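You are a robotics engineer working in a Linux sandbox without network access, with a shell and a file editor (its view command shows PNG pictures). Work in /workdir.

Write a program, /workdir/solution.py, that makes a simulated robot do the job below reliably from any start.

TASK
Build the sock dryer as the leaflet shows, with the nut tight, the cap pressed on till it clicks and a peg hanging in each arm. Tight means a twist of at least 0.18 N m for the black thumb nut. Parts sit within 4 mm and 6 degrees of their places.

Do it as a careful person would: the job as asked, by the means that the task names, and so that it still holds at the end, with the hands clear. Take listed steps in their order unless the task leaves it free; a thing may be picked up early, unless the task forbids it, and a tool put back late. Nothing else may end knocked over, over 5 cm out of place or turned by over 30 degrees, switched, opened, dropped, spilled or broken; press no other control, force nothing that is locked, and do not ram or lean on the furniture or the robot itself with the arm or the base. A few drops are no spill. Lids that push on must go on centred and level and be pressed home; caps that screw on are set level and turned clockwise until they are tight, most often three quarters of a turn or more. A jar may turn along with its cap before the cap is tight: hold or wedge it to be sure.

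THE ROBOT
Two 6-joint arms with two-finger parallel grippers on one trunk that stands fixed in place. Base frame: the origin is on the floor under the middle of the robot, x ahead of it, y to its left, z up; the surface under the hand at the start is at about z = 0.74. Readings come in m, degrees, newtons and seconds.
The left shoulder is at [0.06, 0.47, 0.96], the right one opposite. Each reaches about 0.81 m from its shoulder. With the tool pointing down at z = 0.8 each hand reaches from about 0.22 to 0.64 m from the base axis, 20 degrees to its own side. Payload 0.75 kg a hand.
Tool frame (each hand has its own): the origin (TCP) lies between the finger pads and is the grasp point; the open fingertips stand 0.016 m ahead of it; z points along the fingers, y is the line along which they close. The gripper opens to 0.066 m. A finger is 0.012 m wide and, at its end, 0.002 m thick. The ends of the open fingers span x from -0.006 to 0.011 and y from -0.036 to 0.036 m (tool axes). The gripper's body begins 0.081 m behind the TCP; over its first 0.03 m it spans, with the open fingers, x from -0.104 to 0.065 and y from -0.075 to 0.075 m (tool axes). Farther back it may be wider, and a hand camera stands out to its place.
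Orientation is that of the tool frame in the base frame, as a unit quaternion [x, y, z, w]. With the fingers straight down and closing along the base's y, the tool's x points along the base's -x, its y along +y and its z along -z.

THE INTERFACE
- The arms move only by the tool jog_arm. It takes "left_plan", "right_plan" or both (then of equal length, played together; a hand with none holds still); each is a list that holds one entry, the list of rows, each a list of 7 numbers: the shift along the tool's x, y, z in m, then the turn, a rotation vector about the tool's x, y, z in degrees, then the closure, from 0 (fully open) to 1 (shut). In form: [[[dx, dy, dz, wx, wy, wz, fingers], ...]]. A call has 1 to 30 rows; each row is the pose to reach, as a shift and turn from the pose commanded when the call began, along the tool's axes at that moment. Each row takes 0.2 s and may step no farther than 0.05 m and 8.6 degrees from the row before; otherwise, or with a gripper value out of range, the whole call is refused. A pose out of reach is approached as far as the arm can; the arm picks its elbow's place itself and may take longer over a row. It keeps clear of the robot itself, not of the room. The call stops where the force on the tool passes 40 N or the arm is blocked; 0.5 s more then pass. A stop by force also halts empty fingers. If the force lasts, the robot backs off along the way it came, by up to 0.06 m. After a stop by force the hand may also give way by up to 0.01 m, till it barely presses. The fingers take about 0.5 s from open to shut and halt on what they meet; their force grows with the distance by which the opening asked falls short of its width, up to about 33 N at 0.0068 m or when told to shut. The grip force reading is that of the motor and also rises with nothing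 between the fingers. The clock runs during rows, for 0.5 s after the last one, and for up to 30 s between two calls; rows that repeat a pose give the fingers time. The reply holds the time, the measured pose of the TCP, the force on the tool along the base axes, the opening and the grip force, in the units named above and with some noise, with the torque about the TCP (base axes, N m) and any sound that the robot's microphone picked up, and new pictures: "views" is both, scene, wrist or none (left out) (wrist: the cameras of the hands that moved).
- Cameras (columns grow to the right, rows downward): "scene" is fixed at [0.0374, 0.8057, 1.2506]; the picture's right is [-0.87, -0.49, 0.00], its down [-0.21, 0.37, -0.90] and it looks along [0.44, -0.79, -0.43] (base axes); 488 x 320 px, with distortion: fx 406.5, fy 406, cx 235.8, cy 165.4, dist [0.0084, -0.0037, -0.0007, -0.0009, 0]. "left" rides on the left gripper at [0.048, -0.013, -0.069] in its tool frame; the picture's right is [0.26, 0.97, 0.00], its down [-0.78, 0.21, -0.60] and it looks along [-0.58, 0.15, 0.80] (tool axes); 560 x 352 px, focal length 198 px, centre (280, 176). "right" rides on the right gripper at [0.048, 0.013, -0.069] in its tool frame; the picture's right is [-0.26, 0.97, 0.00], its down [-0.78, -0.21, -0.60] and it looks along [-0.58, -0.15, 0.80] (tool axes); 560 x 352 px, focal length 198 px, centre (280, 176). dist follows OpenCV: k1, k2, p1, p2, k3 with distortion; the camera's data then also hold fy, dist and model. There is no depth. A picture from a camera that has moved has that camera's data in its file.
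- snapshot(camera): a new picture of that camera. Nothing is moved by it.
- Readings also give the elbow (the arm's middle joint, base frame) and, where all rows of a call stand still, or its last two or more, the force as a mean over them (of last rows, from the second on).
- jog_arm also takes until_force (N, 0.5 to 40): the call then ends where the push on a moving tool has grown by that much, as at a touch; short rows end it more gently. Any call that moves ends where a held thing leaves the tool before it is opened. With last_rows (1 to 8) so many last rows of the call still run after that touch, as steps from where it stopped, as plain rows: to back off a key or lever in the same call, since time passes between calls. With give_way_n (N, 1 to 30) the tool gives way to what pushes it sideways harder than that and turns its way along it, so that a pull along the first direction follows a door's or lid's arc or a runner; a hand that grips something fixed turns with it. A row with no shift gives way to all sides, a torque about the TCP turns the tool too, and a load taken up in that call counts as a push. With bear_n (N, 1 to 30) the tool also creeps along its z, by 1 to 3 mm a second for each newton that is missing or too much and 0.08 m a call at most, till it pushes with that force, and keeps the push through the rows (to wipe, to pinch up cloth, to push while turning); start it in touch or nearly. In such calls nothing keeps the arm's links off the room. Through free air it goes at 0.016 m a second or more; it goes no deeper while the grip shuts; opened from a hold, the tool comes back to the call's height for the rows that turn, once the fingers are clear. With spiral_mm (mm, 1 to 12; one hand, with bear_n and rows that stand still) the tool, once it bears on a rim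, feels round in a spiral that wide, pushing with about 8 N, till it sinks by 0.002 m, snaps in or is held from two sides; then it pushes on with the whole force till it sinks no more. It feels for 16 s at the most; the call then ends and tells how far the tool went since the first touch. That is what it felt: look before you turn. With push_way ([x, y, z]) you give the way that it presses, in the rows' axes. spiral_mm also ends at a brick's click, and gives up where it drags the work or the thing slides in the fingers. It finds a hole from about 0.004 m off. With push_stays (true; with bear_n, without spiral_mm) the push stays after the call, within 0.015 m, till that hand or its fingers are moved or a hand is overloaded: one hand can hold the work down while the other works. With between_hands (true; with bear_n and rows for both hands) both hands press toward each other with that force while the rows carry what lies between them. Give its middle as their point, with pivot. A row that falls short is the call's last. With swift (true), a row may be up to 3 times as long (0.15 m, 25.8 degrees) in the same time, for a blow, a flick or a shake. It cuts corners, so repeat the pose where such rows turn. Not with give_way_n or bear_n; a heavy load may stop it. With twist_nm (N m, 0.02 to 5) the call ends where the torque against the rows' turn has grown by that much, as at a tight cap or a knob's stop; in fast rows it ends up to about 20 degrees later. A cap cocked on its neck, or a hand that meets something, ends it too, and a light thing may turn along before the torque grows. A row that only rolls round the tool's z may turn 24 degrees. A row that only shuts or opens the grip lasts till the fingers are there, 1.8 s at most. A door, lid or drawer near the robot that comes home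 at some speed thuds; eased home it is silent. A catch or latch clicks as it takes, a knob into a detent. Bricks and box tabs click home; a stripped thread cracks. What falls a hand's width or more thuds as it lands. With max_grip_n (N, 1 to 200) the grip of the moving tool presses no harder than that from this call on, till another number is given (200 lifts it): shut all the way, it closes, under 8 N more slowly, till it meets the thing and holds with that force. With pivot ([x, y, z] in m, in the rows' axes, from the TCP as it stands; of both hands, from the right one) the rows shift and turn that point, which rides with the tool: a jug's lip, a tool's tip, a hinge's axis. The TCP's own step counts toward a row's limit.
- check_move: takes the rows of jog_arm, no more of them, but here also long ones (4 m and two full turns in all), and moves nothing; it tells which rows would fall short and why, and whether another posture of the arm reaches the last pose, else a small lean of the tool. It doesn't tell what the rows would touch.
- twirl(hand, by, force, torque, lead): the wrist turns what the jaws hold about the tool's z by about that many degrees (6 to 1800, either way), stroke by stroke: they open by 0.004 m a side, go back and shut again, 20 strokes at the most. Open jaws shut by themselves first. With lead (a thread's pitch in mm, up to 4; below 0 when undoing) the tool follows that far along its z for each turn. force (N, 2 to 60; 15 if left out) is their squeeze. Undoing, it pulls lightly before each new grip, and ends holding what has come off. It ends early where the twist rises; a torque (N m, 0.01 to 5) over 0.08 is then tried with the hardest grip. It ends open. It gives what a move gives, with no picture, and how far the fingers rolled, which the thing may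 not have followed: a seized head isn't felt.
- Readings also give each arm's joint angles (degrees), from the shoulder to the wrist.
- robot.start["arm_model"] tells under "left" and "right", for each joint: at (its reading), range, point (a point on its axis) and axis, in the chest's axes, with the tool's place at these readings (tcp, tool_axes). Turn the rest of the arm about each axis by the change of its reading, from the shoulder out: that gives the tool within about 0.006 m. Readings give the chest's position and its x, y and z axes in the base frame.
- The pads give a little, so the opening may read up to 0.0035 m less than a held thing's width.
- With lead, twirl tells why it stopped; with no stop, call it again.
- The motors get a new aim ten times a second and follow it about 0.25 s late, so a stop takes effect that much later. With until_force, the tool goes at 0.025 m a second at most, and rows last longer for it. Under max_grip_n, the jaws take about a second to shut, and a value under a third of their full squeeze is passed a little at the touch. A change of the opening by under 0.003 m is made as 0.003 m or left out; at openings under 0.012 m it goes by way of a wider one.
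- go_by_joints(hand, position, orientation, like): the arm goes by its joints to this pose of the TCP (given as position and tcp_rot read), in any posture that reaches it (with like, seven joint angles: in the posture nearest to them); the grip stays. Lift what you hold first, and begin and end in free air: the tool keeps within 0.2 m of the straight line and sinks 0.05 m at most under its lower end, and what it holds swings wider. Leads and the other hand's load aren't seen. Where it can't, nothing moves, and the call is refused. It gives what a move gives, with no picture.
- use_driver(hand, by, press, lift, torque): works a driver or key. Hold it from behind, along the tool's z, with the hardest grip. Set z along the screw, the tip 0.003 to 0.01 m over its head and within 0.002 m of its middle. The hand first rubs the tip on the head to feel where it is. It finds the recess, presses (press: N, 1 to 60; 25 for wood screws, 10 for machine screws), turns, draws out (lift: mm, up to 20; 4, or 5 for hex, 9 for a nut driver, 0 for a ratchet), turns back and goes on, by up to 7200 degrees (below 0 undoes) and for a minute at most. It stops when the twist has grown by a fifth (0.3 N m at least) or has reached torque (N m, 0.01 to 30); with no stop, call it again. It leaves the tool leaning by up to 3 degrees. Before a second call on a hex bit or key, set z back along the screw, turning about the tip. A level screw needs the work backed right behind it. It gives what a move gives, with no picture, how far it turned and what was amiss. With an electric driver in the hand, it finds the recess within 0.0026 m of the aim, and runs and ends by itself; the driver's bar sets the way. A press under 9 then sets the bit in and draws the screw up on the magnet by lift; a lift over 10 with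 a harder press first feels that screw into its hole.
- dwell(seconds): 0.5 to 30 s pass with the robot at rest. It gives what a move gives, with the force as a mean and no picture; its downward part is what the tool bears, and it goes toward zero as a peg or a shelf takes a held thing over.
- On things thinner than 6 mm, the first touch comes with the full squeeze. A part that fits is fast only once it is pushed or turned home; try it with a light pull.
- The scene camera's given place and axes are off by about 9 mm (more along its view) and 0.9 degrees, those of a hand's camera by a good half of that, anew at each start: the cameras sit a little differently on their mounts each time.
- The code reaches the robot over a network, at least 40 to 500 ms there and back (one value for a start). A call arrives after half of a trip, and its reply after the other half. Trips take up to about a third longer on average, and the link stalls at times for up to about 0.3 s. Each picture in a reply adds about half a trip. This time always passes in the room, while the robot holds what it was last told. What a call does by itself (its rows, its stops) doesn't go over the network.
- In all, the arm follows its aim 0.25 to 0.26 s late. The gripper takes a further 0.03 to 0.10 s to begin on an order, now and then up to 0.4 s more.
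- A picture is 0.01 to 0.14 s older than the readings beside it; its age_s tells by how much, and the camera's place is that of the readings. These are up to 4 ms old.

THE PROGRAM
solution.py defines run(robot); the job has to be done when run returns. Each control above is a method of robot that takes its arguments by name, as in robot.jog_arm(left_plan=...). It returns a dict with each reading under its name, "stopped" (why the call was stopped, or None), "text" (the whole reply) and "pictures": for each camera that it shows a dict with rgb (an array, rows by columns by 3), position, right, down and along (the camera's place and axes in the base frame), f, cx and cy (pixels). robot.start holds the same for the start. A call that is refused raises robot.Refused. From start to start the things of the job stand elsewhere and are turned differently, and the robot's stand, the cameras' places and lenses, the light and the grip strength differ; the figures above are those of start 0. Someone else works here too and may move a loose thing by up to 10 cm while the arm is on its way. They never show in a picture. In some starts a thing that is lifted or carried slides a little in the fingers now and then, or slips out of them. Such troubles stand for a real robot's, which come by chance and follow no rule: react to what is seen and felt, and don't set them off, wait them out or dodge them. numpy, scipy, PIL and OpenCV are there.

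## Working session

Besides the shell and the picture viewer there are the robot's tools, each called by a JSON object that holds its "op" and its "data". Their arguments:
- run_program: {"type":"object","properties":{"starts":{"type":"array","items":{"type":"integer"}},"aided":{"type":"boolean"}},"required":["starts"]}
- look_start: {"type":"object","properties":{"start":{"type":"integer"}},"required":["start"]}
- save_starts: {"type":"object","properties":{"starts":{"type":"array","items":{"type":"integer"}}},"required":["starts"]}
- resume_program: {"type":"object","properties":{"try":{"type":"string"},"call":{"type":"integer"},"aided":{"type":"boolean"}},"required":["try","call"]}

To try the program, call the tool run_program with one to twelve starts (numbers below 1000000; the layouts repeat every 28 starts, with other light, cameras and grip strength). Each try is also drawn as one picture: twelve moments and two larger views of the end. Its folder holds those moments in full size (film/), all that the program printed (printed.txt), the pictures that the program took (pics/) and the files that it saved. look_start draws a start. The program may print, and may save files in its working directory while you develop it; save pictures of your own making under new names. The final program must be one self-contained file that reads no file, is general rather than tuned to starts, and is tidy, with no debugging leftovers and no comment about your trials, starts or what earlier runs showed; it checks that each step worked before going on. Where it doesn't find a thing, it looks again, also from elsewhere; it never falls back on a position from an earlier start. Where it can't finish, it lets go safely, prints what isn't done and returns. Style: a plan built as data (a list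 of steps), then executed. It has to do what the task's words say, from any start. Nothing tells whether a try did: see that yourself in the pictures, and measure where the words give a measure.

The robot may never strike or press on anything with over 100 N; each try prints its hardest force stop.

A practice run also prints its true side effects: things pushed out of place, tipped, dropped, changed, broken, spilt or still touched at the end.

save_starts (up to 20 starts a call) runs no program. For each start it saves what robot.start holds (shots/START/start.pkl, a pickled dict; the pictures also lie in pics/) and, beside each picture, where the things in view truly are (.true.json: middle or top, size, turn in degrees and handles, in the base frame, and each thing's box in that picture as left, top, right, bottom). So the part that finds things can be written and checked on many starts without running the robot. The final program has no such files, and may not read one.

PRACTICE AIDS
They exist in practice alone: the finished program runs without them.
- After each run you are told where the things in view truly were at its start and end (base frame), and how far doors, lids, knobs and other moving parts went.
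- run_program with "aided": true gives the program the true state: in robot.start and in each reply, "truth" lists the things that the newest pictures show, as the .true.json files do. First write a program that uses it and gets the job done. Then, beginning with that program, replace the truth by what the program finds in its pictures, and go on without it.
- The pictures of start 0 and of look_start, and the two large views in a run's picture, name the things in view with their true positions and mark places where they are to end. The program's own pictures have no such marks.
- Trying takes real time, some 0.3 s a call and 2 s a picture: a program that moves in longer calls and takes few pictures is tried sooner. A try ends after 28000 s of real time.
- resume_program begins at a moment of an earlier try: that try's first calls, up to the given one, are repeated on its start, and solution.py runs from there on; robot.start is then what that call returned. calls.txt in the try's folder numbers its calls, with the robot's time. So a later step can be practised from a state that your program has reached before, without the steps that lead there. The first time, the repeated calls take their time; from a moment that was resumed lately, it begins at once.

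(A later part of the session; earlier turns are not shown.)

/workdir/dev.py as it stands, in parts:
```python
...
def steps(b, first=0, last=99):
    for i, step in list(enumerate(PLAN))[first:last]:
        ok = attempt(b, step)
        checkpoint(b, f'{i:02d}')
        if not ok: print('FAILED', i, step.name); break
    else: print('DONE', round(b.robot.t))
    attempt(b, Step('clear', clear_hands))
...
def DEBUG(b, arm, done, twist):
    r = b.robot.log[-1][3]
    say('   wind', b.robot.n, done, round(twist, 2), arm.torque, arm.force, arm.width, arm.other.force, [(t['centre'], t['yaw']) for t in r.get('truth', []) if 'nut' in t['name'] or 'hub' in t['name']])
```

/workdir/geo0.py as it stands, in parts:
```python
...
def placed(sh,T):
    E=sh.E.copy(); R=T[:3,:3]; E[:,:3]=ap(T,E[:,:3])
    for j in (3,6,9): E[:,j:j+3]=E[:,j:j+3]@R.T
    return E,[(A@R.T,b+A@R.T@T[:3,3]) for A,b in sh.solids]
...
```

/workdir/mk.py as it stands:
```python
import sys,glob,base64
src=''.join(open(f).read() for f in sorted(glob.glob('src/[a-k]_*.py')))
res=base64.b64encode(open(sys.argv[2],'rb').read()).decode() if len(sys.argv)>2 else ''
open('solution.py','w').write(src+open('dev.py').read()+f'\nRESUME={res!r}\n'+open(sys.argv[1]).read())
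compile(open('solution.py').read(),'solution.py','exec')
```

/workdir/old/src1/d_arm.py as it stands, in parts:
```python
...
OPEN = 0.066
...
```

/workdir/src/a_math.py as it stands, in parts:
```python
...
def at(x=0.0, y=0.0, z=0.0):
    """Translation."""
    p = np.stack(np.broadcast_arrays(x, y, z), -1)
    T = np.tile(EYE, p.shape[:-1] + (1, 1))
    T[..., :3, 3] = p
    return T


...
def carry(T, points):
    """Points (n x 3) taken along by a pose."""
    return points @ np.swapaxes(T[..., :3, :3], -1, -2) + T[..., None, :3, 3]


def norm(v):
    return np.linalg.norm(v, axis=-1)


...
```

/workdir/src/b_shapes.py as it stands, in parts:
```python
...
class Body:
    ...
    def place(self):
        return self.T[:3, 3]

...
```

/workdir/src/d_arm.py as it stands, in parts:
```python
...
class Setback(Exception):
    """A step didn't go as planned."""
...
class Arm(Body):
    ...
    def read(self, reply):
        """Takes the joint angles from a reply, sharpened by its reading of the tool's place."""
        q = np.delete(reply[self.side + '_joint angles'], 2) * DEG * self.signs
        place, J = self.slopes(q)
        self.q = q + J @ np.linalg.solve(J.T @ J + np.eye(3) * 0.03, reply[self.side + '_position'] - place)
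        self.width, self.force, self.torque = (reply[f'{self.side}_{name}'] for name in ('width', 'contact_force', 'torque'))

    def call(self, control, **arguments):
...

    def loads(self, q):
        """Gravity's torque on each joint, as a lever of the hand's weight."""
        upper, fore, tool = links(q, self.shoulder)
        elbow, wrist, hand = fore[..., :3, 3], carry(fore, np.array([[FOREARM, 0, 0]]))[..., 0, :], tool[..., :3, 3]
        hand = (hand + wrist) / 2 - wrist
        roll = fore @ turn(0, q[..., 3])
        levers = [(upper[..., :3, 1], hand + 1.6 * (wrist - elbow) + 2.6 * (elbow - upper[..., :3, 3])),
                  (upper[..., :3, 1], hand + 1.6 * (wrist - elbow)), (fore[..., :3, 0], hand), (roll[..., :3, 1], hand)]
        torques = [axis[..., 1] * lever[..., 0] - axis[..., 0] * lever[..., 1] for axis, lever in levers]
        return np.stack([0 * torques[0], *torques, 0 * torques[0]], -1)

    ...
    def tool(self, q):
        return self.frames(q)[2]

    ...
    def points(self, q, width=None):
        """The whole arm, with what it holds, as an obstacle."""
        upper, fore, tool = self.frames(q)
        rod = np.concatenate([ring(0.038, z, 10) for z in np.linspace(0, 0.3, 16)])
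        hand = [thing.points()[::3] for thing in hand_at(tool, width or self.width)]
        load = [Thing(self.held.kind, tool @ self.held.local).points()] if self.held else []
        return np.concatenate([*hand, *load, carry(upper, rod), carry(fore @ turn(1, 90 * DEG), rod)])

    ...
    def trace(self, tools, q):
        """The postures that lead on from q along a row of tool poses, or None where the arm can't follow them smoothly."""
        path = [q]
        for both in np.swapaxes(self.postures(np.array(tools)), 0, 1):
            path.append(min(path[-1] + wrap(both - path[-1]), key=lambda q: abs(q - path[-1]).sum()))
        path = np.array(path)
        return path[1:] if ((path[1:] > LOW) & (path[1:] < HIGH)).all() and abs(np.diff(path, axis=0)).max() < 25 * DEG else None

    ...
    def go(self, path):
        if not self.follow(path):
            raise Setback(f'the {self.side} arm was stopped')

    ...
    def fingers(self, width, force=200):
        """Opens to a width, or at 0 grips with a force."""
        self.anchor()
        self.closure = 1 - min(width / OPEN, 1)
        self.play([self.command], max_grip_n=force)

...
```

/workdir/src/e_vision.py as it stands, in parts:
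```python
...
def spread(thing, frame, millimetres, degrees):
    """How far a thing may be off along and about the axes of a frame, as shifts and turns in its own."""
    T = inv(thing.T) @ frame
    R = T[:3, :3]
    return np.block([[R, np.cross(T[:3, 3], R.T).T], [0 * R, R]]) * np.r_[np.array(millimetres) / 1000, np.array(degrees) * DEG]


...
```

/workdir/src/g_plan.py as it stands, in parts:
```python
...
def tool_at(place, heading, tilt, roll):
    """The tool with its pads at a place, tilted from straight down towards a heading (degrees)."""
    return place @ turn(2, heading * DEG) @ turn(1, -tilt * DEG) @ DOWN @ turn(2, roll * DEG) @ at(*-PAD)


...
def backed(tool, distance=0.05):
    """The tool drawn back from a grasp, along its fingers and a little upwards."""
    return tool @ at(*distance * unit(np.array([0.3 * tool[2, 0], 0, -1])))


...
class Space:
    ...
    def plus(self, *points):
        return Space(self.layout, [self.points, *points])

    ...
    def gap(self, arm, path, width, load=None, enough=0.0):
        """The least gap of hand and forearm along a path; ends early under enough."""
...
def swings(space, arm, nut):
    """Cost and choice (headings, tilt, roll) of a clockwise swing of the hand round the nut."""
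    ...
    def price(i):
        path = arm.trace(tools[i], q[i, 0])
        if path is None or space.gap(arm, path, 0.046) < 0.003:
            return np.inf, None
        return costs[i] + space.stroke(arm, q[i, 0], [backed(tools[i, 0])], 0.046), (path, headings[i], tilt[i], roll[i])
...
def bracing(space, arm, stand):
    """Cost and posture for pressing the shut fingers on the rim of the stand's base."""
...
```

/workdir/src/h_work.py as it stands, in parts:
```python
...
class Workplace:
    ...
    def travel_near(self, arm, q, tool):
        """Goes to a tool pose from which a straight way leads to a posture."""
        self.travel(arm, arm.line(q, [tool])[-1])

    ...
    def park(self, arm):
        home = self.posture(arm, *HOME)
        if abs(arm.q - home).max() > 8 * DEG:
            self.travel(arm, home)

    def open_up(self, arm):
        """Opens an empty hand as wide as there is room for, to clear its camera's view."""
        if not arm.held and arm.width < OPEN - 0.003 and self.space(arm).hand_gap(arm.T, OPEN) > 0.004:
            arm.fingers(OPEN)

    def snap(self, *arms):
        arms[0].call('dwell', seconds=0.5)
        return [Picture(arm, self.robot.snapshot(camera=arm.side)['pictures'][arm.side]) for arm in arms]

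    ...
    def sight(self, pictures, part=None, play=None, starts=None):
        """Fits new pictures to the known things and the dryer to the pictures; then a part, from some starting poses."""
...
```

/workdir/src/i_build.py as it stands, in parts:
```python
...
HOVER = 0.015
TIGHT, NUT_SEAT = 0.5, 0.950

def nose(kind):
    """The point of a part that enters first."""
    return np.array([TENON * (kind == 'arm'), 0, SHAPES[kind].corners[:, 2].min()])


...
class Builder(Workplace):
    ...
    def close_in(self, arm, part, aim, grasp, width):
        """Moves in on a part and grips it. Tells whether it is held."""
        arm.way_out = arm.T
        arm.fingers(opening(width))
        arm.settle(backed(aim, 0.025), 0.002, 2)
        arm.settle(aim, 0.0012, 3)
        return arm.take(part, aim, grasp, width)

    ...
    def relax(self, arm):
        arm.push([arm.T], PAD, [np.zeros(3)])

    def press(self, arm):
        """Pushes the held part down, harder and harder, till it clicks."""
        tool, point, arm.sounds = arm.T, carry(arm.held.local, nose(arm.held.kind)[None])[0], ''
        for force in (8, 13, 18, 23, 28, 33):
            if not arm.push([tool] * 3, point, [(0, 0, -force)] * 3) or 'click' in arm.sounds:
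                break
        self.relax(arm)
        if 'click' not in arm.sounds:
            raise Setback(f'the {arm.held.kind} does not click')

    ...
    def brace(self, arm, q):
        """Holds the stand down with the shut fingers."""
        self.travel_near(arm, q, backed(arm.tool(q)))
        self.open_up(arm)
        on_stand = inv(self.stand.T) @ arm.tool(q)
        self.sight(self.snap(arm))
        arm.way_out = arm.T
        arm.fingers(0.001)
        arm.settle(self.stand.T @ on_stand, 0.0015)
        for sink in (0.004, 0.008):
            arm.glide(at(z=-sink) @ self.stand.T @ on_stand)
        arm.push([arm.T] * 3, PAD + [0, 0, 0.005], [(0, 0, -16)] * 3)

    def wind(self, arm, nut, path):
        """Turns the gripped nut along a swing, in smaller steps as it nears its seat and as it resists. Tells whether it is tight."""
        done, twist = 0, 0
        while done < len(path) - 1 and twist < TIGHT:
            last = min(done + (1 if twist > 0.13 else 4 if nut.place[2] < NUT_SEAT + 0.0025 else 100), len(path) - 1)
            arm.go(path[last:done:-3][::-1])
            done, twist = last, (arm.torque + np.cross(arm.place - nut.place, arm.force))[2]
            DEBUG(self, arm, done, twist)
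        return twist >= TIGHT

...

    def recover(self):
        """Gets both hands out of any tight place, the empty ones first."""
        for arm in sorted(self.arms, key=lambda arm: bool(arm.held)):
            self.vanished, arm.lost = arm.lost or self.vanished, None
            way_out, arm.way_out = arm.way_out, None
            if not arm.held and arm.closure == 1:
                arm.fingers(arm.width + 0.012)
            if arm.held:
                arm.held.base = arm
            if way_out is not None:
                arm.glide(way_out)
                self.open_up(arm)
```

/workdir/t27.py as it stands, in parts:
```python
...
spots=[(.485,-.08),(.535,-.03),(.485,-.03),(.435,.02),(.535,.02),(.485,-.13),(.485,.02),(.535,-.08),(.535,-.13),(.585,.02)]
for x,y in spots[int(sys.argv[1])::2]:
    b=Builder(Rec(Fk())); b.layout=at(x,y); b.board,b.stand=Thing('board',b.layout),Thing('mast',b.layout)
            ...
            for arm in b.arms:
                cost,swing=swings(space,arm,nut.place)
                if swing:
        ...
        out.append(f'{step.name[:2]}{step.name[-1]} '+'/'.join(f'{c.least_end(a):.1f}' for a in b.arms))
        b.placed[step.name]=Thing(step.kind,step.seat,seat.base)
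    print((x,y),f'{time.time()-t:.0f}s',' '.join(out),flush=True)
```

```bash
cd /workdir; export OMP_NUM_THREADS=1 OPENBLAS_NUM_THREADS=1; python3 - <<'E'
import re
p='src/i_build.py'; s=open(p).read()
a=s.index('    def wind('); b=s.index('    def recover(')
s=s[:a]+'''    def wind(self, arm, nut, path, twists):
        """Turns the gripped nut along a swing, in smaller steps once it resists, and notes the twists. Tells whether it is tight."""
        done, rise = 0, 0
        while done < len(path) - 1:
            last = min(done + (1 if rise > 0.08 else 5), len(path) - 1)
            arm.go(path[last:done:-3][::-1])
            twists.append(arm.twist(nut.place))
            done, idle = last, np.clip(np.median(twists), 0.03, 0.12)
            rise = twists[-1] - idle
            DEBUG(self, arm, done, rise)
            if rise > TIGHT:
                arm.call('dwell', seconds=0.5)
                if arm.twist(nut.place) - idle > TIGHT:
                    return True
        return False

    def tighten(self, step):
        """Turns the nut down in swings of the hand, while the other hand holds the stand."""
        nut, space, choices = self.placed[step.base], self.space(), []
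        for arm in self.arms:
            cost, swing = swings(space, arm, nut.place)
            if swing:
                other_cost, q = bracing(space.plus(*[arm.points(q, OPEN) for q in swing[0][::2]]), arm.other, self.stand.T)
                choices.append((cost + other_cost, arm, swing, q))
        if not choices:
            raise Setback('no hand can swing round the nut')
        cost, arm, (path, headings, tilt, roll), q = min(choices, key=lambda choice: choice[0])
        self.park(arm)
        self.brace(arm.other, q)
        self.travel_near(arm, path[0], backed(arm.tool(path[0])))
        arm.way_out, twists = arm.T, []
        for stroke in range(int(10 * 360 / np.ptp(headings))):
            if stroke % 2 == 0:
                self.open_up(arm)
                self.sight(self.snap(arm), nut, spread(nut, at(*nut.place), (0.3, 0.3, 1.5), (0.5, 0.5, 1)))
                arm.fingers(0.044)
            path = arm.trace(tool_at(at(*nut.place) @ at(z=0.0025), np.arange(headings[0], headings[-1] - 1, -2.5), tilt, roll), path[0])
            if path is None:
                raise Setback('the hand cannot swing round the nut')
            arm.go(path[:np.argmin(norm(path - arm.q)) + 1:3][::-1])
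            arm.fingers(0.024)
            tight = self.wind(arm, nut, path, twists)
            self.relax(arm)
            arm.fingers(0.044)
            if tight:
                break
        arm.way_out = backed(arm.T)
        self.recover()
        if not tight:
            raise Setback('the nut does not get tight')
        nut.local = nut.home = at(z=NUT_SEAT)

'''+s[b:]
s=s.replace("TIGHT, NUT_SEAT = 0.5, 0.950","TIGHT, NUT_SEAT = 0.24, 0.9495")
s=s.replace("""        tool, point, arm.sounds = arm.T, carry(arm.held.local, nose(arm.held.kind)[None])[0], ''
""","""        tool, point = arm.T, carry(arm.held.local, nose(arm.held.kind)[None])[0]
""")
s=s.replace("""        arm.way_out = arm.T
        for attempt in range(4):""","""        arm.way_out, arm.sounds = arm.T, ''
        for attempt in range(4):""")
s=s.replace("""        \"\"\"Holds the stand down with the shut fingers.\"\"\"
""","""        \"\"\"Holds the stand down with the shut fingers.\"\"\"
        if q is None:
            raise Setback(f'the {arm.side} hand cannot hold the stand')
""")
open(p,'w').write(s)
p='src/d_arm.py'; s=open(p).read()
s=s.replace('''    def loads(self, q):''','''    def twist(self, point):
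        """The torque on the tool about the upright through a point."""
        return (self.torque + np.cross(self.place - point, self.force))[2]

    def loads(self, q):''')
open(p,'w').write(s)
E
cat > s7.py <<'E'
def script(b): steps(b)
E
sed -i "s/b.placed\[step.name\]=Thing(step.kind,step.seat,seat.base)/b.placed[step.name]=Thing(step.kind,step.seat if step.kind!='nut' else at(z=NUT_SEAT),seat.base)/; s/for x,y in spots\[int(sys.argv\[1\])::2\]/for x,y in spots[int(sys.argv[1])::8]/" t27.py
python3 t27.py 1; python3 mk.py s7.py
```

```text
(0.535, -0.03) 77s dih 0.5/0.4 loe 0.5/0.4 upe 0.5/0.2 hub 0.3/0.2 ar1 0.2/0.7 ar2 inf/0.3 ar3 0.3/0.3 ar4 0.7/0.3 ar5 0.6/0.2 ar6 0.6/0.5 dic 1.0/0.6 nut 0.3/0.2 [l none] [r none] cap 1.6/1.3 pe1 1.1/inf pe2 inf/1.0 pe3 0.7/1.5 pe4 inf/0.7 pe5 0.7/0.8 pe6 0.8/0.5
(0.585, 0.02) 65s dih 0.6/0.6 loe 0.5/0.6 upe 0.4/0.4 hub 0.4/0.5 ar1 0.3/1.8 ar2 inf/0.3 ar3 0.3/0.7 ar4 0.6/0.3 ar5 0.5/0.2 ar6 0.6/0.6 dic 1.2/1.5 nut 0.3/0.4 [l none] [r none] cap 1.6/1.8 pe1 1.2/inf pe2 inf/1.6 pe3 0.8/inf pe4 inf/0.8 pe5 0.7/1.0 pe6 0.8/0.7
```

```bash
cd /workdir; export OMP_NUM_THREADS=1 OPENBLAS_NUM_THREADS=1; python3 - <<'E'
p='src/i_build.py'; s=open(p).read()
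s=s.replace("TIGHT, NUT_SEAT = 0.24, 0.9495","TIGHT, NUT_SEAT, NUT_GRIP = 0.24, 0.9495, 0.0035")
s=s.replace("cost, swing = swings(space, arm, nut.place)","cost, swing = swings(space, arm, (*nut.place[:2], NUT_SEAT + NUT_GRIP))")
s=s.replace("at(*nut.place) @ at(z=0.0025)","at(*nut.place) @ at(z=NUT_GRIP)")
open(p,'w').write(s)
p='src/g_plan.py'; s=open(p).read()
s=s.replace("if path is None or space.gap(arm, path, 0.046) < 0.003:","if path is None or space.gap(arm, path, 0.046) < 0.002:")
open(p,'w').write(s)
E
sed -i "s/swings(space,arm,nut.place)/swings(space,arm,nut.place+[0,0,NUT_GRIP])/" t27.py; (python3 t27.py 0 > o1.txt 2>&1 &  python3 t27.py 1 > o2.txt 2>&1; wait); cat o1.txt o2.txt | grep -o "^([^)]*)\|\[.*cap [^ ]*"; python3 mk.py s7.py
```

```text
(0.485, -0.08)
[l swing 4.5 span 70.0 tilt 50 brace 1.1] [r swing 2.3 span 110.0 tilt 20 brace 1.3] cap 1.6/1.1
(0.535, -0.13)
[l none] [r swing 2.4 span 110.0 tilt 30 brace 1.3] cap 2.3/1.1
(0.535, -0.03)
[l swing 3.9 span 70.0 tilt 50 brace 1.1] [r swing 3.5 span 70.0 tilt 40 brace 1.2] cap 1.6/1.3
(0.585, 0.02)
[l swing 4.3 span 70.0 tilt 50 brace 1.0] [r swing 5.6 span 50.0 tilt 50 brace 1.1] cap 1.6/1.8
```

{"op": "run_program", "data": {"starts": [0,17,4], "aided": true}}

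```text
start 0: the program ran to its end; ended at 3156 s after 1845 calls; force stops 0; side effects: none; picture: runs/026_start0/film.png
truly, at the start (base frame, m): peg dish middle [0.388, 0.349, 0.77], turned -117.0 degrees; mast sleeve middle [0.296, 0.277, 0.77], turned 25.0 degrees; mast sleeve middle [0.618, 0.274, 0.77], turned -71.0 degrees; dryer hub middle [0.339, -0.248, 0.761], turned 121.0 degrees; dryer arm middle [0.529, 0.358, 0.754], turned -111.0 degrees; hanging peg middle [0.561, -0.255, 0.789], turned -90.0 degrees; dryer arm middle [0.534, 0.279, 0.768], turned 0.0 degrees; hanging peg middle [0.561, -0.302, 0.789], turned -90.0 degrees; dryer arm middle [0.399, 0.18, 0.757], turned -171.0 degrees; hanging peg middle [0.561, -0.349, 0.789], turned -90.0 degrees; dryer arm middle [0.534, 0.187, 0.768], turned 0.0 degrees; hanging peg middle [0.561, -0.396, 0.789], turned -90.0 degrees; dryer arm middle [0.651, 0.099, 0.748], turned -77.0 degrees; hanging peg middle [0.561, -0.443, 0.789], turned -90.0 degrees; dryer arm middle [0.534, 0.095, 0.768], turned 0.0 degrees; hanging peg middle [0.561, -0.49, 0.789], turned -90.0 degrees
truly, at the end (base frame, m): peg dish middle [0.485, -0.079, 0.79], turned -88.0 degrees; mast sleeve middle [0.485, -0.08, 0.832], turned 96.0 degrees; mast sleeve middle [0.485, -0.08, 0.874], turned -116.0 degrees; dryer hub middle [0.485, -0.079, 0.907], turned -92.0 degrees; dryer arm middle [0.482, -0.15, 0.917], turned -92.0 degrees; hanging peg middle [0.56, -0.254, 0.789], turned -90.0 degrees; dryer arm middle [0.544, -0.116, 0.917], turned -32.0 degrees; hanging peg middle [0.56, -0.301, 0.789], turned -90.0 degrees; dryer arm middle [0.546, -0.046, 0.917], turned 29.0 degrees; hanging peg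 middle [0.56, -0.348, 0.789], turned -90.0 degrees; dryer arm middle [0.487, -0.009, 0.917], turned 89.0 degrees; hanging peg middle [0.56, -0.395, 0.789], turned -90.0 degrees; dryer arm middle [0.422, -0.112, 0.917], turned -152.0 degrees; hanging peg middle [0.56, -0.442, 0.789], turned -90.0 degrees; dryer arm middle [0.425, -0.042, 0.917], turned 148.0 degrees; hanging peg middle [0.56, -0.489, 0.789], turned -90.0 degrees
arm 1: the right arm was stopped
arm 3: the arm needs a new grip
arm 4: the left arm cannot reach that far
tighten the nut: the left arm was stopped
cap: no free way for the left arm
cap: the cap slipped out of the right hand
cap: no cap can be taken
cap: no cap can be taken
cap: no cap can be taken
cap: no cap can be taken
cap: no cap can be taken
cap: no cap can be taken
FAILED 14 cap

start 17: the program ran to its end; ended at 1120 s after 706 calls; force stops 0; side effects: none; picture: runs/026_start17/film.png
truly, at the start (base frame, m): peg dish middle [0.464, 0.208, 0.77], turned -79.0 degrees; mast sleeve middle [0.433, 0.354, 0.77], turned -78.0 degrees; mast sleeve middle [0.385, 0.124, 0.77], turned 81.0 degrees; dryer hub middle [0.518, -0.241, 0.761], turned 156.0 degrees; dryer arm middle [0.584, 0.325, 0.768], turned 0.0 degrees; hanging peg middle [0.611, -0.255, 0.789], turned -90.0 degrees; dryer arm middle [0.38, 0.364, 0.752], turned -81.0 degrees; hanging peg middle [0.611, -0.302, 0.789], turned -90.0 degrees; dryer arm middle [0.584, 0.233, 0.768], turned 0.0 degrees; hanging peg middle [0.611, -0.349, 0.789], turned -90.0 degrees; dryer arm middle [0.584, 0.187, 0.768], turned 0.0 degrees; hanging peg middle [0.611, -0.396, 0.789], turned -90.0 degrees; dryer arm middle [0.584, 0.141, 0.768], turned 0.0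 degrees; hanging peg middle [0.611, -0.443, 0.789], turned -90.0 degrees; dryer arm middle [0.697, 0.135, 0.748], turned 82.0 degrees; clamp disc middle [0.436, -0.285, 0.753], turned -93.0 degrees
truly, at the end (base frame, m): peg dish middle [0.537, -0.08, 0.79], turned -93.0 degrees; mast sleeve middle [0.537, -0.08, 0.874], turned -128.0 degrees; mast sleeve middle [0.537, -0.08, 0.832], turned 73.0 degrees; dryer hub middle [0.537, -0.08, 0.907], turned -90.0 degrees; dryer arm middle [0.443, -0.019, 0.758], turned 92.0 degrees; hanging peg middle [0.611, -0.255, 0.789], turned -90.0 degrees; dryer arm middle [0.598, -0.045, 0.913], turned 30.0 degrees; hanging peg middle [0.611, -0.302, 0.789], turned -90.0 degrees; dryer arm middle [0.598, -0.115, 0.913], turned -30.0 degrees; hanging peg middle [0.611, -0.349, 0.789], turned -90.0 degrees; dryer arm middle [0.537, -0.01, 0.915], turned 90.0 degrees; hanging peg middle [0.611, -0.396, 0.789], turned -90.0 degrees; dryer arm middle [0.537, -0.151, 0.915], turned -90.0 degrees; hanging peg middle [0.611, -0.443, 0.789], turned -90.0 degrees; dryer arm middle [0.697, 0.135, 0.748], turned 82.0 degrees; hanging peg middle [0.611, -0.49, 0.789], turned -90.0 degrees
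arm 5: the arm is not seen in its seat
arm 5: no arm can be taken
arm 5: no arm can be taken
arm 5: no arm can be taken
arm 5: no arm can be taken
arm 5: no arm can be taken
arm 5: no arm can be taken
arm 5: no arm can be taken
FAILED 9 arm 5

start 4: the program ran to its end; ended at 2668 s after 1298 calls; force stops 0; side effects: none; picture: runs/026_start4/film.png
truly, at the start (base frame, m): peg dish middle [0.338, 0.26, 0.77], turned -111.0 degrees; mast sleeve middle [0.433, 0.247, 0.77], turned -167.0 degrees; mast sleeve middle [0.675, 0.093, 0.761], turned -171.0 degrees; dryer hub middle [0.396, -0.25, 0.761], turned 31.0 degrees; dryer arm middle [0.49, 0.363, 0.754], turned -30.0 degrees; hanging peg middle [0.561, -0.255, 0.789], turned -90.0 degrees; dryer arm middle [0.534, 0.279, 0.768], turned 0.0 degrees; hanging peg middle [0.561, -0.302, 0.789], turned -90.0 degrees; dryer arm middle [0.534, 0.233, 0.768], turned 0.0 degrees; hanging peg middle [0.561, -0.349, 0.789], turned -90.0 degrees; dryer arm middle [0.534, 0.187, 0.768], turned 0.0 degrees; hanging peg middle [0.561, -0.396, 0.789], turned -90.0 degrees; dryer arm middle [0.659, 0.194, 0.748], turned 109.0 degrees; hanging peg middle [0.561, -0.443, 0.789], turned -90.0 degrees; dryer arm middle [0.534, 0.095, 0.768], turned 0.0 degrees; hanging peg middle [0.561, -0.49, 0.789], turned -90.0 degrees
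truly, at the end (base frame, m): peg dish middle [0.487, -0.08, 0.79], turned 136.0 degrees; mast sleeve middle [0.486, -0.08, 0.832], turned -158.0 degrees; mast sleeve middle [0.486, -0.08, 0.874], turned -154.0 degrees; dryer hub middle [0.486, -0.08, 0.907], turned -152.0 degrees; hanging peg middle [0.561, -0.255, 0.789], turned -90.0 degrees; dryer arm middle [0.426, -0.042, 0.915], turned 148.0 degrees; hanging peg middle [0.561, -0.302, 0.789], turned -90.0 degrees; dryer arm middle [0.546, -0.117, 0.914], turned -32.0 degrees; hanging peg middle [0.561, -0.349, 0.789], turned -90.0 degrees; dryer arm middle [0.484, -0.15, 0.915], turned -92.0 degrees; hanging peg middle [0.561, -0.396, 0.789], turned -90.0 degrees; dryer arm middle [0.488, -0.009, 0.914], turned 88.0 degrees; hanging peg middle [0.561, -0.443, 0.789], turned -90.0 degrees; dryer arm middle [0.548, -0.047, 0.914], turned 28.0 degrees; hanging peg middle [0.561, -0.49, 0.789], turned -90.0 degrees; clamp disc middle [0.489, -0.36, 0.753], turned -177.0 degrees
arm 6: no arm can be taken
arm 6: no arm can be taken
arm 6: no arm can be taken
arm 6: no arm can be taken
arm 6: no arm can be taken
arm 6: no arm can be taken
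arm 6: no arm can be taken
arm 6: no arm can be taken
FAILED 10 arm 6
```

```bash
cd /workdir; grep -v "wind\|   sight\|   take" runs/026_start0/trace.txt | cut -c1-190 | head -130
```

```text
   gather 82 24 dish:0.91 hub:0.96 disc:0.93 arm:0.92 arm:0.91 arm:0.89 arm:0.79 arm:0.94 arm:0.89 sleeve:0.92 sleeve:0.89 nut:0.95 cap:0.91 missing []
   gather 82 24 missing []
CK 00 call 82 t 134 20:35:34
   pick 5.0s left w 0.0254 part [0.382 0.349 0.77 ] pad [0.    0.    0.008] z [ 0.54 -0.68 -0.5 ] q [  7.  31. 147.  55. -59.  -2.]
   from_hand 0.0s left (0, (array([ -61.,   60.,   61.,   76.,   36., -100.]), np.float64(0.79)))
   rub 111 0.4 [  1.8   1.  194.8] [ -0.5   0.9 193.4]
   rub 113 0.4 [  1.1  -0.2 193. ] [  0.6   0.6 191. ]
   rub 115 0.4 [ -0.   -0.8 190. ] [  0.3   1.  186.8]
   rub 122 0.4 [  1.4  -0.5 175.3] [  0.1   1.  173.9]
   rub 124 0.4 [  0.9  -0.4 173.9] [ -1.   -0.  170.5]
   rub 126 0.4 [  1.3   0.  170.9] [ -1.2  -0.6 169.8]
   rub 128 0.4 [  0.4  -0.1 169.4] [  0.5  -0.1 167. ]
   rub 130 0.4 [  0.3  -0.  166.2] [ -0.8  -0.3 165.2]
   rub 135 0.4 [  1.4  -0.4 158.2] [  0.4  -0.5 158.8]
   rub 137 1.2 [  0.4  -0.5 158.8] [ -0.5  -0.4 159.5]
   rub 140 2.0 [ -0.5  -0.4 159.5] [ -1.    0.6 159.9]
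   lower 141 False [ -0.5   0.1 205.1] [ -0.7   0.4 160.3]
   rub 189 0.4 [ 0.9 -1.  10.8] [ 0.6 -0.9 10.7]
   rub 191 1.2 [ 0.6 -0.9 10.7] [ 0.2 -0.4 10.6]
   rub 194 2.0 [ 0.2 -0.4 10.6] [-0.3 -0.1 10.8]
   lower 195 False [  0.6   0.  205.3] [ 0.6 -0.7 12.3]
   rub 238 0.4 [ 1.4 -1.5 11.4] [ 1.  -1.4 10.3]
   lower 243 True [ -0.5   0.2 205.7] [ 1.3 -1.   1. ]
   accept True [ 0.3 -0.1  0. ] 0.5 0.89
CK 01 call 252 t 460 20:39:43
   pick 3.1s left w 0.026 part [0.29  0.277 0.77 ] pad [-0.  0. -0.] z [-0.15 -0.74 -0.65] q [ -5.  29. 137. -77.  53. -17.]
   from_hand 0.1s left (0, (array([-57.,  52.,  64.,  49.,  28., 113.]), np.float64(0.832)))
   rub 307 0.4 [ 0.8 -0.6  9.8] [-0.1 -0.5  7. ]
   lower 311 True [ -0.2   0.5 164.3] [ 0.8 -0.5  0.9]
   accept True [ 0.6 -0.6  0.3] 0.3 0.92
CK 02 call 320 t 565 20:40:59
   pick 2.0s left w 0.026 part [0.612 0.274 0.77 ] pad [-0.     0.     0.014] z [ 0.74  0.21 -0.64] q [-29.  45.  91.  80.  34.  65.]
   from_hand 0.1s left (0, (array([-57.,  47.,  63.,  41.,  32., 122.]), np.float64(0.874)))
   rub 351 0.4 [  1.5  -0.7 108.2] [ -0.3  -0.9 105.7]
   rub 355 0.4 [ 0.4 -0.5 98.2] [ 0.1 -0.1 94.7]
   rub 358 0.4 [ 0.1 -1.2 91.3] [ 1.3 -0.1 90.5]
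   rub 360 1.2 [ 1.3 -0.1 90.5] [ 1.1  1.5 87.7]
   rub 367 0.4 [ 0.3 -1.5 71.4] [-0.1 -0.2 68.5]
   lower 376 True [ -0.3   0.5 121.8] [-0.  -1.3  0.6]
   accept True [-0.1 -0.2 -0.1] 0.9 0.88
CK 03 call 385 t 675 20:42:23
   pick 3.2s right w 0.058 part [ 0.333 -0.248  0.761] pad [-0.  0. -0.] z [-0.24 -0.24 -0.94] q [39. 36. 99. -1. 67. -5.]
   from_hand 0.0s right (0, (array([  46.,   35.,   68.,  -10.,   62., -145.]), np.float64(0.907)))
   lower 436 True [ 0.6  0.9 80.6] [-0.2 -0.1  0.8]
   accept True [0.2 0.8 1. ] 0.1 0.92
CK 04 call 444 t 763 20:43:22
   pick 6.9s left w 0.0092 part [0.393 0.18  0.757] pad [-0.04  0.    0.01] z [ 0.17  0.01 -0.99] q [-38.  34.  97.   6.  43. -54.]
   from_hand 0.1s left (np.int64(1), (array([0.015, 0.   , 0.01 ]), np.float64(0.0129)))
   NOTE 459 right hand out of reach, approached as far as the arm can row 30 (row 30: the arm would meet the robot's body; short by 0.011 m and 5.0 degrees)
>> 459 arm 1: the right arm was stopped
   from_hand 0.1s left (np.int64(1), (array([0.015, 0.   , 0.01 ]), np.float64(0.0129)))
   from_hand 0.0s right (0, (array([ 23.,  60.,  58., -78., -71., -28.]), np.float64(0.915)))
   lower 506 True [-0.   0.2 21.2] [ 0.2 -0.2  0.8]
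   accept True [-0.4 -1.   1.2] 3.2 0.82
CK 05 call 515 t 896 20:44:57
   pick 5.3s left w 0.0092 part [0.529 0.279 0.768] pad [-0.04  0.    0.01] z [ 0.26 -0.   -0.96] q [-25.  31. 102.   8.  34. -34.]
   from_hand 0.2s left (np.int64(1), (array([0.015, 0.   , 0.01 ]), np.float64(0.0129)))
   from_hand 0.0s right (0, (array([ 23.,  39., 101., -43., -58., -62.]), np.float64(0.916)))
   lower 571 True [-0.3  0.2 21.5] [-0.3  0.8  0.8]
   accept True [-0.6  0.5  1.2] 3.2 0.86
CK 06 call 580 t 1006 20:46:11
   pick 4.1s left w 0.0092 part [0.529 0.187 0.768] pad [-0.04 -0.    0.01] z [ 0.26 -0.   -0.97] q [-35.  38.  88.   9.  42. -44.]
   from_hand 0.2s left (np.int64(1), (array([0.015, 0.   , 0.01 ]), np.float64(0.0129)))
>> 604 arm 3: the arm needs a new grip
   gather 618 4 arm:0.91@[0.364 0.202 0.757] up 1.0 missing []
   pick 0.2s left w 0.0092 part [0.364 0.202 0.757] pad [-0.02  0.    0.01] z [ 0.   -0.82 -0.58] q [-19.  34. 124.  82. -50. -25.]
   from_hand 0.0s left (0, (array([-38.,  45.,  54., -45.,  57.,  68.]), np.float64(0.916)))
   rub 653 0.4 [-0.2 -0.8 17.2] [-1.1 -1.7 14.2]
   lower 660 True [ 0.7  0.3 21.9] [0.7 0.1 0.7]
   accept True [ 0.2 -1.4  1.1] 2.9 0.83
CK 07 call 669 t 1179 20:48:08
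   pick 0.2s left w 0.0129 part [0.523 0.357 0.755] pad [-0.025 -0.     0.01 ] z [-0.12 -0.41 -0.91] q [  1.  49.  76. -31.  65. -54.]
   from_hand 0.0s left (0, (array([-66.,  67.,  42., -81., -56., -22.]), np.float64(0.916)))
>> 697 arm 4: the left arm cannot reach that far
   from_hand 0.8s left (np.int64(1), (array([0.041, 0.   , 0.011]), np.float64(0.0264)))
   from_hand 0.0s right (0, (array([ 27.,  29.,  72.,  15.,  74., -67.]), np.float64(0.916)))
   lower 737 True [ 0.1 -0.  20.6] [-0.  -0.   0.3]
   accept True [0.7 0.9 1.1] 3.4 0.87
CK 08 call 746 t 1303 20:49:59
   pick 1.7s left w 0.0092 part [0.529 0.095 0.768] pad [-0.04  0.    0.01] z [ 0.71  0.   -0.7 ] q [-52.  44.  90.  67.  37.  72.]
   from_hand 0.2s left (np.int64(1), (array([0.015, 0.   , 0.01 ]), np.float64(0.0129)))
   from_hand 0.0s right (0, (array([ 45.,  29., 120., -17., -57., -79.]), np.float64(0.917)))
   lower 794 True [-0.2 -0.1 20.9] [ 0.3 -0.3  0. ]
   accept True [ 0.8 -0.1  0.9] 3.5 0.8
CK 09 call 803 t 1396 20:51:25
   pick 0.6s left w 0.0092 part [0.645 0.099 0.747] pad [-0.04  0.    0.01] z [ 0.18 -0.75 -0.64] q [-17.  67.  47. -61.  51.  93.]
   from_hand 0.2s left (np.int64(1), (array([0.  , 0.  , 0.01]), np.float64(0.0092)))
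   from_hand 0.0s right (0, (array([ 47.,  16.,  97., -14.,  40.,  27.]), np.float64(0.916)))
   lower 859 True [-0.8 -0.3 20.8] [0.8 0.5 0.5]
   accept True [ 0.7 -0.1  1.5] 3.8 0.82
CK 10 call 868 t 1497 20:52:58
   pick 6.1s right w 0.0542 part [ 0.511 -0.297  0.753] pad [-0.     0.     0.004] z [ 0.34 -0.04 -0.94] q [ 24.  35. 100. -20.  30.  48.]
   from_hand 0.0s right (0, (array([44., 33., 63., -4., 64., 16.]), np.float64(0.936)))
   lower 908 True [ 0.  -0.2 43. ] [0.1 0.6 1.8]
   accept True [0.3 0.5 0.9] 0.0 0.85
CK 11 call 916 t 1571 20:54:12
   pick 2.1s right w 0.0312 part [ 0.408 -0.315  0.757] pad [ 0.    -0.     0.003] z [-0.13 -0.32 -0.94] q [ 29.  36.  98. -13.  64. 150.]
   from_hand 0.0s right (0, (array([42., 33., 60., -0., 68.,  5.]), np.float64(0.957)))
   rub 945 0.4 [-0.1  2.1 21.3] [ 0.1 -0.5 18. ]
   rub 948 0.4 [ 0.2  0.3 14.8] [-0.5 -0.3 11.7]
   lower 954 True [-0.4  0.  25.9] [-0.3  0.5 -0.4]
   accept True [-0.4 -0.4 -0.5] 0.6 0.86
CK 12 call 963 t 1648 20:55:37
   NOTE 967 left hand out of reach, approached as far as the arm can row 19 (row 19: the arm would meet the robot's body; short by 0.002 m and 4.0 degrees)
>> 967 tighten the nut: the left arm was stopped
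CK 13 call 1339 t 2258 21:15:42
   pick 6.4s right w 0.017 part [ 0.49  -0.215  0.759] pad [-0.     0.     0.001] z [ 0.39  0.67 -0.63] q [ 18.  38. 113. -68. -33.  35.]
>> 1339 cap: no free way for the left arm
   pick 6.5s right w 0.017 part [ 0.49  -0.215  0.759] pad [-0.     0.     0.001] z [ 0.39  0.67 -0.63] q [ 18.  38. 113. -68. -33.  35.]
   from_hand 0.2s right (0, (array([ 53.,  23.,  87., -51.,  44.,  76.]), np.float64(0.968)))
   STOP 1353 jog_arm stopped in row 7 (right hand): the held thing left the tool; the commanded pose is now the measured one
>> 1353 cap: the cap slipped out of the right hand
   gather 1368 4 missing ['cap']
   gather 1412 18 missing ['cap']
   gather 1447 29 missing ['cap']
>> 1447 cap: no cap can be taken
   gather 1491 14 missing ['cap']
   gather 1526 25 missing ['cap']
>> 1526 cap: no cap can be taken
   gather 1570 14 missing ['cap']
   gather 1605 25 missing ['cap']
>> 1605 cap: no cap can be taken
   gather 1649 14 missing ['cap']
   gather 1684 25 missing ['cap']
>> 1684 cap: no cap can be taken
   gather 1728 14 missing ['cap']
   gather 1764 25 missing ['cap']
>> 1764 cap: no cap can be taken
   gather 1808 14 missing ['cap']
   gather 1844 25 missing ['cap']
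```

View /workdir/runs/026_start0/film.png

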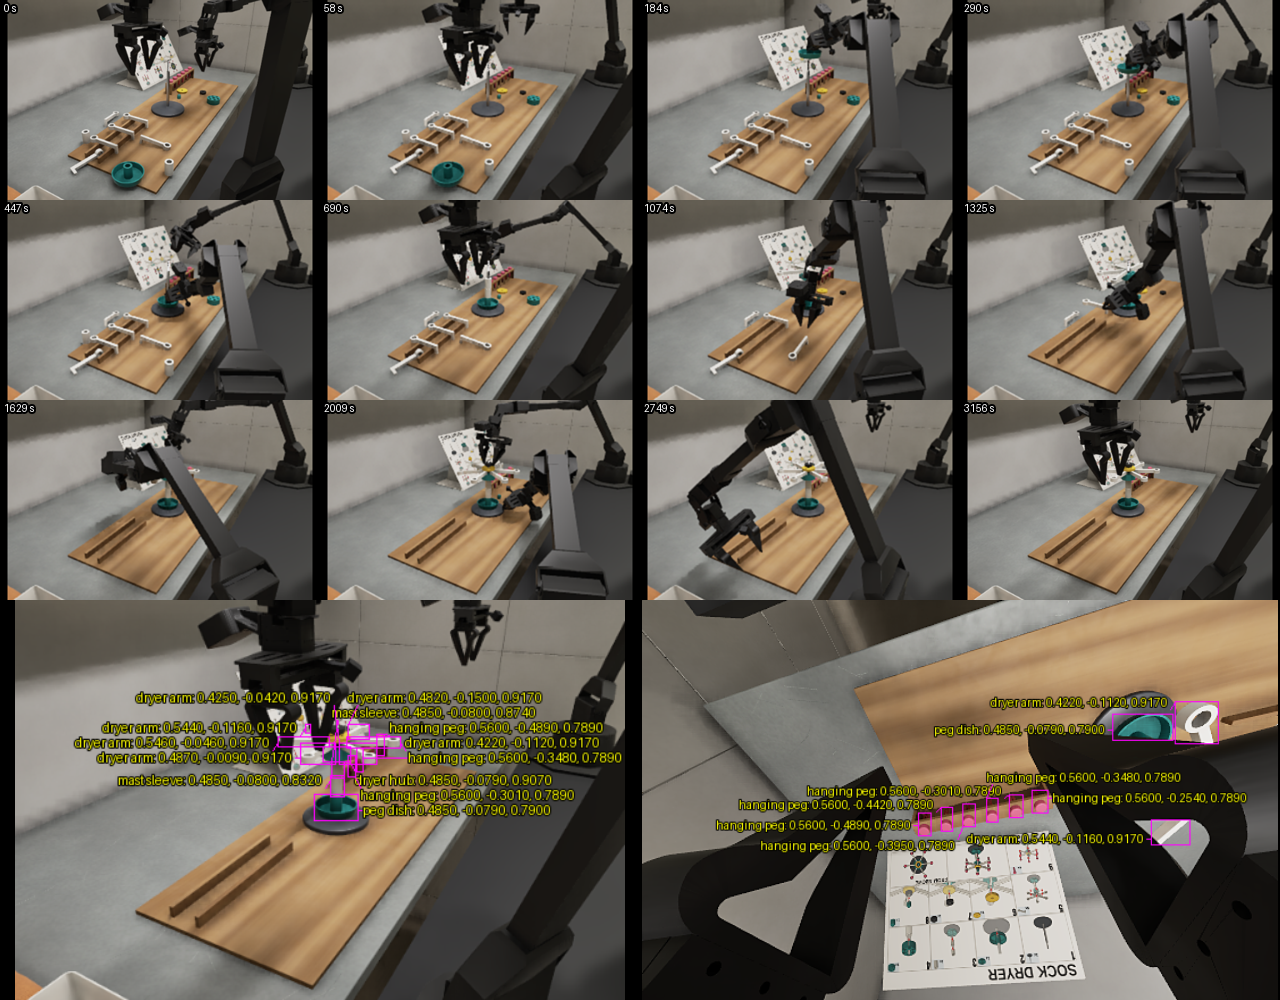

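```bash
cd /workdir; awk '/CK 12/,/gather 1368/' runs/026_start0/trace.txt | grep -v "   wind" | cut -c1-170; grep wind runs/026_start0/trace.txt | tail -22 | cut -c1-130; echo; awk '/CK 08/,0' runs/026_start17/trace.txt | cut -c1-200 | head -40
```

```text
CK 12 call 963 t 1648 20:55:37
   NOTE 967 left hand out of reach, approached as far as the arm can row 19 (row 19: the arm would meet the robot's body; short by 0.002 m and 4.0 degrees)
>> 967 tighten the nut: the left arm was stopped
   sight 971  stand 0.87 [-1.4  1.5  0.9] l 0.7 0.1s
   sight 979 nut 0.83 [ 1.3 -0.4 -0.4 -0.2 -0.2 -0. ] stand 0.56 [0.  0.7 0.8] r 1.0 0.1s
   sight 1007 nut 0.82 [-0.5  0.6 -0.1  0.1  0.1 -0.5] stand 0.76 [-0.4 -0.1  0.4] r 0.8 0.2s
   sight 1035 nut 0.89 [-0.5  0.4 -0.7  0.1  0.1 -0. ] stand 0.70 [-0.9 -0.5  0.4] r 0.6 0.2s
   sight 1063 nut 0.85 [-0.  -0.1 -1.   0.1 -0.  -0.6] stand 0.78 [-0.9 -0.8 -0. ] r 0.5 0.3s
   sight 1091 nut 0.84 [-0.2  0.3 -0.7 -0.   0.  -0.1] stand 0.83 [-1.2 -1.1 -0.2] r 0.4 0.1s
   sight 1119 nut 0.81 [ 0.2 -0.  -0.6  0.1 -0.2  0.3] stand 0.72 [-1.  -1.3  0. ] r 0.4 0.1s
   sight 1147 nut 0.84 [ 0.2 -0.2 -0.4  0.1  0.1 -0.5] stand 0.75 [-0.8 -1.6 -0.4] r 0.7 0.1s
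   sight 1175 nut 0.84 [ 0.2 -0.4 -0.3 -0.   0.1  0.3] stand 0.74 [-0.5 -1.7 -0.1] r 0.4 0.1s
   sight 1203 nut 0.81 [ 0.   0.3 -0.9 -0.1 -0.1 -0.4] stand 0.70 [-0.5 -1.5 -0.5] r 0.5 0.1s
   sight 1231 nut 0.83 [-0.  -0.4 -0.5  0.   0.1 -0.1] stand 0.71 [-0.5 -1.9 -0.5] r 0.4 0.1s
   sight 1259 nut 0.86 [-0.3 -0.1 -0.9 -0.1  0.1  0.4] stand 0.71 [-0.7 -2.  -0.2] r 0.6 0.1s
   sight 1287 nut 0.82 [ 0.1  0.2 -0.8 -0.  -0.   0. ] stand 0.70 [-0.6 -1.6 -0.4] r 0.3 0.1s
   sight 1315 nut 0.86 [ 0.1  0.1 -0.6 -0.   0.  -0.2] stand 0.68 [-0.7 -1.7 -0.6] r 0.3 0.1s
CK 13 call 1339 t 2258 21:15:42
   pick 6.4s right w 0.017 part [ 0.49  -0.215  0.759] pad [-0.     0.     0.001] z [ 0.39  0.67 -0.63] q [ 18.  38. 113. -68. -33.  35.]
>> 1339 cap: no free way for the left arm
   pick 6.5s right w 0.017 part [ 0.49  -0.215  0.759] pad [-0.     0.     0.001] z [ 0.39  0.67 -0.63] q [ 18.  38. 113. -68. -33.  35.]
   sight 1344 cap 0.81 [ 0.5 -0.3  0.5 -0.7  1.5  0.2] stand 0.68 [-1.  -2.6 -1.2] r 0.7 0.2s
   take 1351 right True 0.017 0.0166 [-0.7  0.7 -0.1  0.  -0.1  0.2]
   from_hand 0.2s right (0, (array([ 53.,  23.,  87., -51.,  44.,  76.]), np.float64(0.968)))
   STOP 1353 jog_arm stopped in row 7 (right hand): the held thing left the tool; the commanded pose is now the measured one
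>> 1353 cap: the cap slipped out of the right hand
   sight 1368  stand 0.00 [-1.  -2.6 -1.2] r 1.2 0.1s
   sight 1368  stand 0.63 [-0.1 -3.3 -1.3] r 1.5 0.1s
   sight 1368  stand 0.00 [-0.1 -3.3 -1.3] r 1.2 0.1s
   sight 1368  stand 0.00 [-0.1 -3.3 -1.3] r 1.0 0.1s
   gather 1368 4 missing ['cap']
   wind 1297 35 0.02 [0.02, 0.11, 0.06] [-0.3, 0.0, -0.7] 0.0289 [0.4, -0.3, 16.0] [([0.484, -0.079, 0.907], -91.0)]
   wind 1298 36 -0.02 [0.01, 0.09, 0.02] [0.8, -1.2, -0.2] 0.0289 [-0.4, 0.0, 16.0] [([0.484, -0.079, 0.907], -91.0)]
   wind 1303 5 -0.03 [-0.09, 0.11, 0.0] [4.2, 3.4, 1.4] 0.0289 [-0.6, 0.4, 15.8] [([0.485, -0.079, 0.907], -91.0)]
   wind 1304 10 -0.04 [-0.09, 0.15, -0.01] [4.7, 3.1, 1.0] 0.0289 [0.6, -0.5, 15.8] [([0.485, -0.079, 0.907], -91.0)]
   wind 1305 15 -0.03 [-0.12, 0.12, 0.01] [3.3, 2.6, -0.2] 0.0289 [-1.3, 0.8, 16.5] [([0.485, -0.079, 0.907], -91.0)]
   wind 1306 20 -0.03 [0.21, -0.06, 0.01] [-3.6, -3.8, -0.8] 0.0289 [-0.1, -0.7, 15.7] [([0.485, -0.079, 0.907], -91.0)]
   wind 1307 25 0.01 [0.03, 0.08, 0.05] [-1.2, -0.9, -0.1] 0.0289 [0.4, -0.1, 16.4] [([0.485, -0.079, 0.907], -91.0)]
   wind 1308 30 0.03 [-0.07, -0.16, 0.07] [-1.7, -0.4, 0.3] 0.0289 [0.0, 0.0, 16.1] [([0.485, -0.079, 0.907], -91.0)]
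   wind 1309 35 0.0 [0.12, -0.13, 0.04] [-1.8, -2.1, 0.5] 0.0289 [-1.0, -0.8, 15.9] [([0.485, -0.079, 0.907], -91.0)]
   wind 1310 36 0.03 [0.16, -0.09, 0.07] [-2.1, -2.4, 0.5] 0.0289 [-0.5, -0.1, 15.5] [([0.485, -0.079, 0.907], -92.0)]
   wind 1319 5 0.08 [0.21, 0.1, 0.11] [4.8, 3.3, 1.3] 0.0289 [-0.4, -0.8, 16.0] [([0.485, -0.079, 0.907], -92.0)]
   wind 1320 10 0.08 [0.15, 0.11, 0.12] [3.0, 2.1, 0.7] 0.0289 [-0.9, -0.5, 16.6] [([0.485, -0.079, 0.907], -92.0)]
   wind 1321 11 0.02 [0.21, 0.05, 0.06] [-2.5, -3.3, 1.2] 0.0289 [-1.0, -0.3, 15.9] [([0.485, -0.079, 0.907], -92.0)]
   wind 1322 16 0.16 [0.12, 0.05, 0.2] [-1.6, -1.2, 0.7] 0.0289 [-1.0, 0.2, 15.8] [([0.485, -0.079, 0.907], -92.0)]
   wind 1323 17 0.17 [0.13, -0.09, 0.21] [-3.6, -3.4, 0.0] 0.0289 [-1.3, 0.2, 16.4] [([0.485, -0.079, 0.907], -92.0)]
   wind 1324 18 0.18 [0.3, 0.07, 0.22] [-3.2, -3.1, -0.5] 0.0289 [-1.4, -0.1, 16.2] [([0.485, -0.079, 0.907], -92.0)]
   wind 1325 19 0.2 [-0.02, 0.2, 0.24] [-1.7, -2.7, 3.5] 0.0289 [1.0, 0.2, 14.7] [([0.485, -0.079, 0.907], -92.0)]
   wind 1326 20 0.21 [0.11, -0.02, 0.25] [-1.0, -1.8, 0.0] 0.0289 [-0.5, 0.5, 16.3] [([0.485, -0.079, 0.907], -92.0)]
   wind 1327 21 0.25 [0.2, -0.07, 0.29] [-3.0, -2.5, -0.6] 0.0289 [-0.4, 0.0, 16.6] [([0.484, -0.079, 0.907], -92.0)]
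   wind 1329 22 0.3 [0.2, -0.05, 0.34] [-3.1, -3.8, -0.5] 0.0289 [-0.3, 1.0, 15.3] [([0.485, -0.079, 0.907], -92.0)]
   wind 1331 23 0.24 [-0.01, -0.09, 0.28] [-0.8, -1.5, 0.5] 0.0289 [-1.0, -0.4, 16.0] [([0.485, -0.079, 0.907], -92.0)]
   wind 1332 24 0.34 [0.13, -0.05, 0.38] [-1.4, -4.1, -0.2] 0.0289 [-0.4, 0.4, 15.5] [([0.485, -0.079, 0.907], -92.0)]

CK 08 call 612 t 959 20:44:48
   pick 1.3s left w 0.0092 part [0.589 0.325 0.787] pad [-0.04  0.    0.01] z [ 0.26  0.01 -0.97] q [-20.  37.  91.  12.  39. -23.]
   sight 617 arm 0.81 [-0.4  0.4 -0.4  1.2 -0.3 -0.3] stand 0.00 [-3.1 -2.4  1.5] l 0.7 0.0s
   take 623 left True 0.0092 0.008 [-0.6  0.3 -1.   0.   0.1 -0. ]
   from_hand 0.1s left (np.int64(1), (array([0.015, 0.   , 0.01 ]), np.float64(0.0129)))
   sight 629 arm 0.71 [-1.4  1.2 -0.5 -0.4  1.7 -1. ] stand 0.81 [-2.6 -1.2  2.7] l 1.5 r 0.4 0.2s
   take 634 right True 0.0129 0.013 [ 0.4 -0.2  0.4  0.1 -0.1  0. ]
   sight 640 arm 0.59 [-1.7  0.8 -0.1  1.2  0.1 -0.3] stand 0.80 [-2.9 -1.5  2. ] r 1.6 l 0.4 0.2s
   from_hand 0.0s right (0, (array([ 40.,  35., 110., -29., -58., -74.]), np.float64(0.918)))
   sight 647 arm 0.74 [ 2.2 -1.1  0.9 -0.   0.5  1.4] stand 0.64 [-3.2 -1.2  1.9] r 0.6 l 1.1 0.3s
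   sight 654 arm 0.69 [-0.1  0.7 -0.5 -0.5 -0.4 -0.4] stand 0.75 [-3.5 -1.1  2. ] r 1.0 l 0.5 0.3s
   lower 668 True [ 1.3 -0.1 24.5] [-0.2  0.7  0.8]
   sight 671 arm 0.86 [-0.1 -1.   0.4 -0.4 -0.3 -0.2] stand 0.73 [-4.  -0.8  2.1] r 0.8 l 0.4 0.2s
   sight 677 arm 0.19 [-2.1 -0.9 -0.7 -9.1 -1.1 -1.7] stand 0.71 [-4.2 -0.4  2. ] r 0.6 l 0.5 0.3s
   accept False [ 2.1  0.4 -2. ] 9.1 0.19
>> 677 arm 5: the arm is not seen in its seat
   sight 687 arm 0.14 [ 0.2 -3.2 10.5 -5.  -0.9 -1.5] stand 0.83 [-3.8  0.6  1.2] l 0.9 r 0.1 0.3s
   accept False [1.5 1.4 9.7] 5.5 0.14
   sight 704  stand 0.69 [-4.9  0.9  1.1] l 0.5 0.1s
   sight 704  stand 0.76 [-4.4  1.6  1.5] l 1.7 0.1s
   sight 704  stand 0.81 [-4.5  0.9  1.4] l 1.5 0.0s
   sight 704  stand 0.79 [-4.8  1.   1.2] r 0.7 0.1s
   gather 704 4 missing ['arm']
>> 704 arm 5: no arm can be taken
>> 704 arm 5: no arm can be taken
>> 704 arm 5: no arm can be taken
>> 704 arm 5: no arm can be taken
>> 704 arm 5: no arm can be taken
>> 704 arm 5: no arm can be taken
>> 704 arm 5: no arm can be taken
CK 09 call 704 t 1108 20:46:19
>> 704 FAILED 9 arm 5
```

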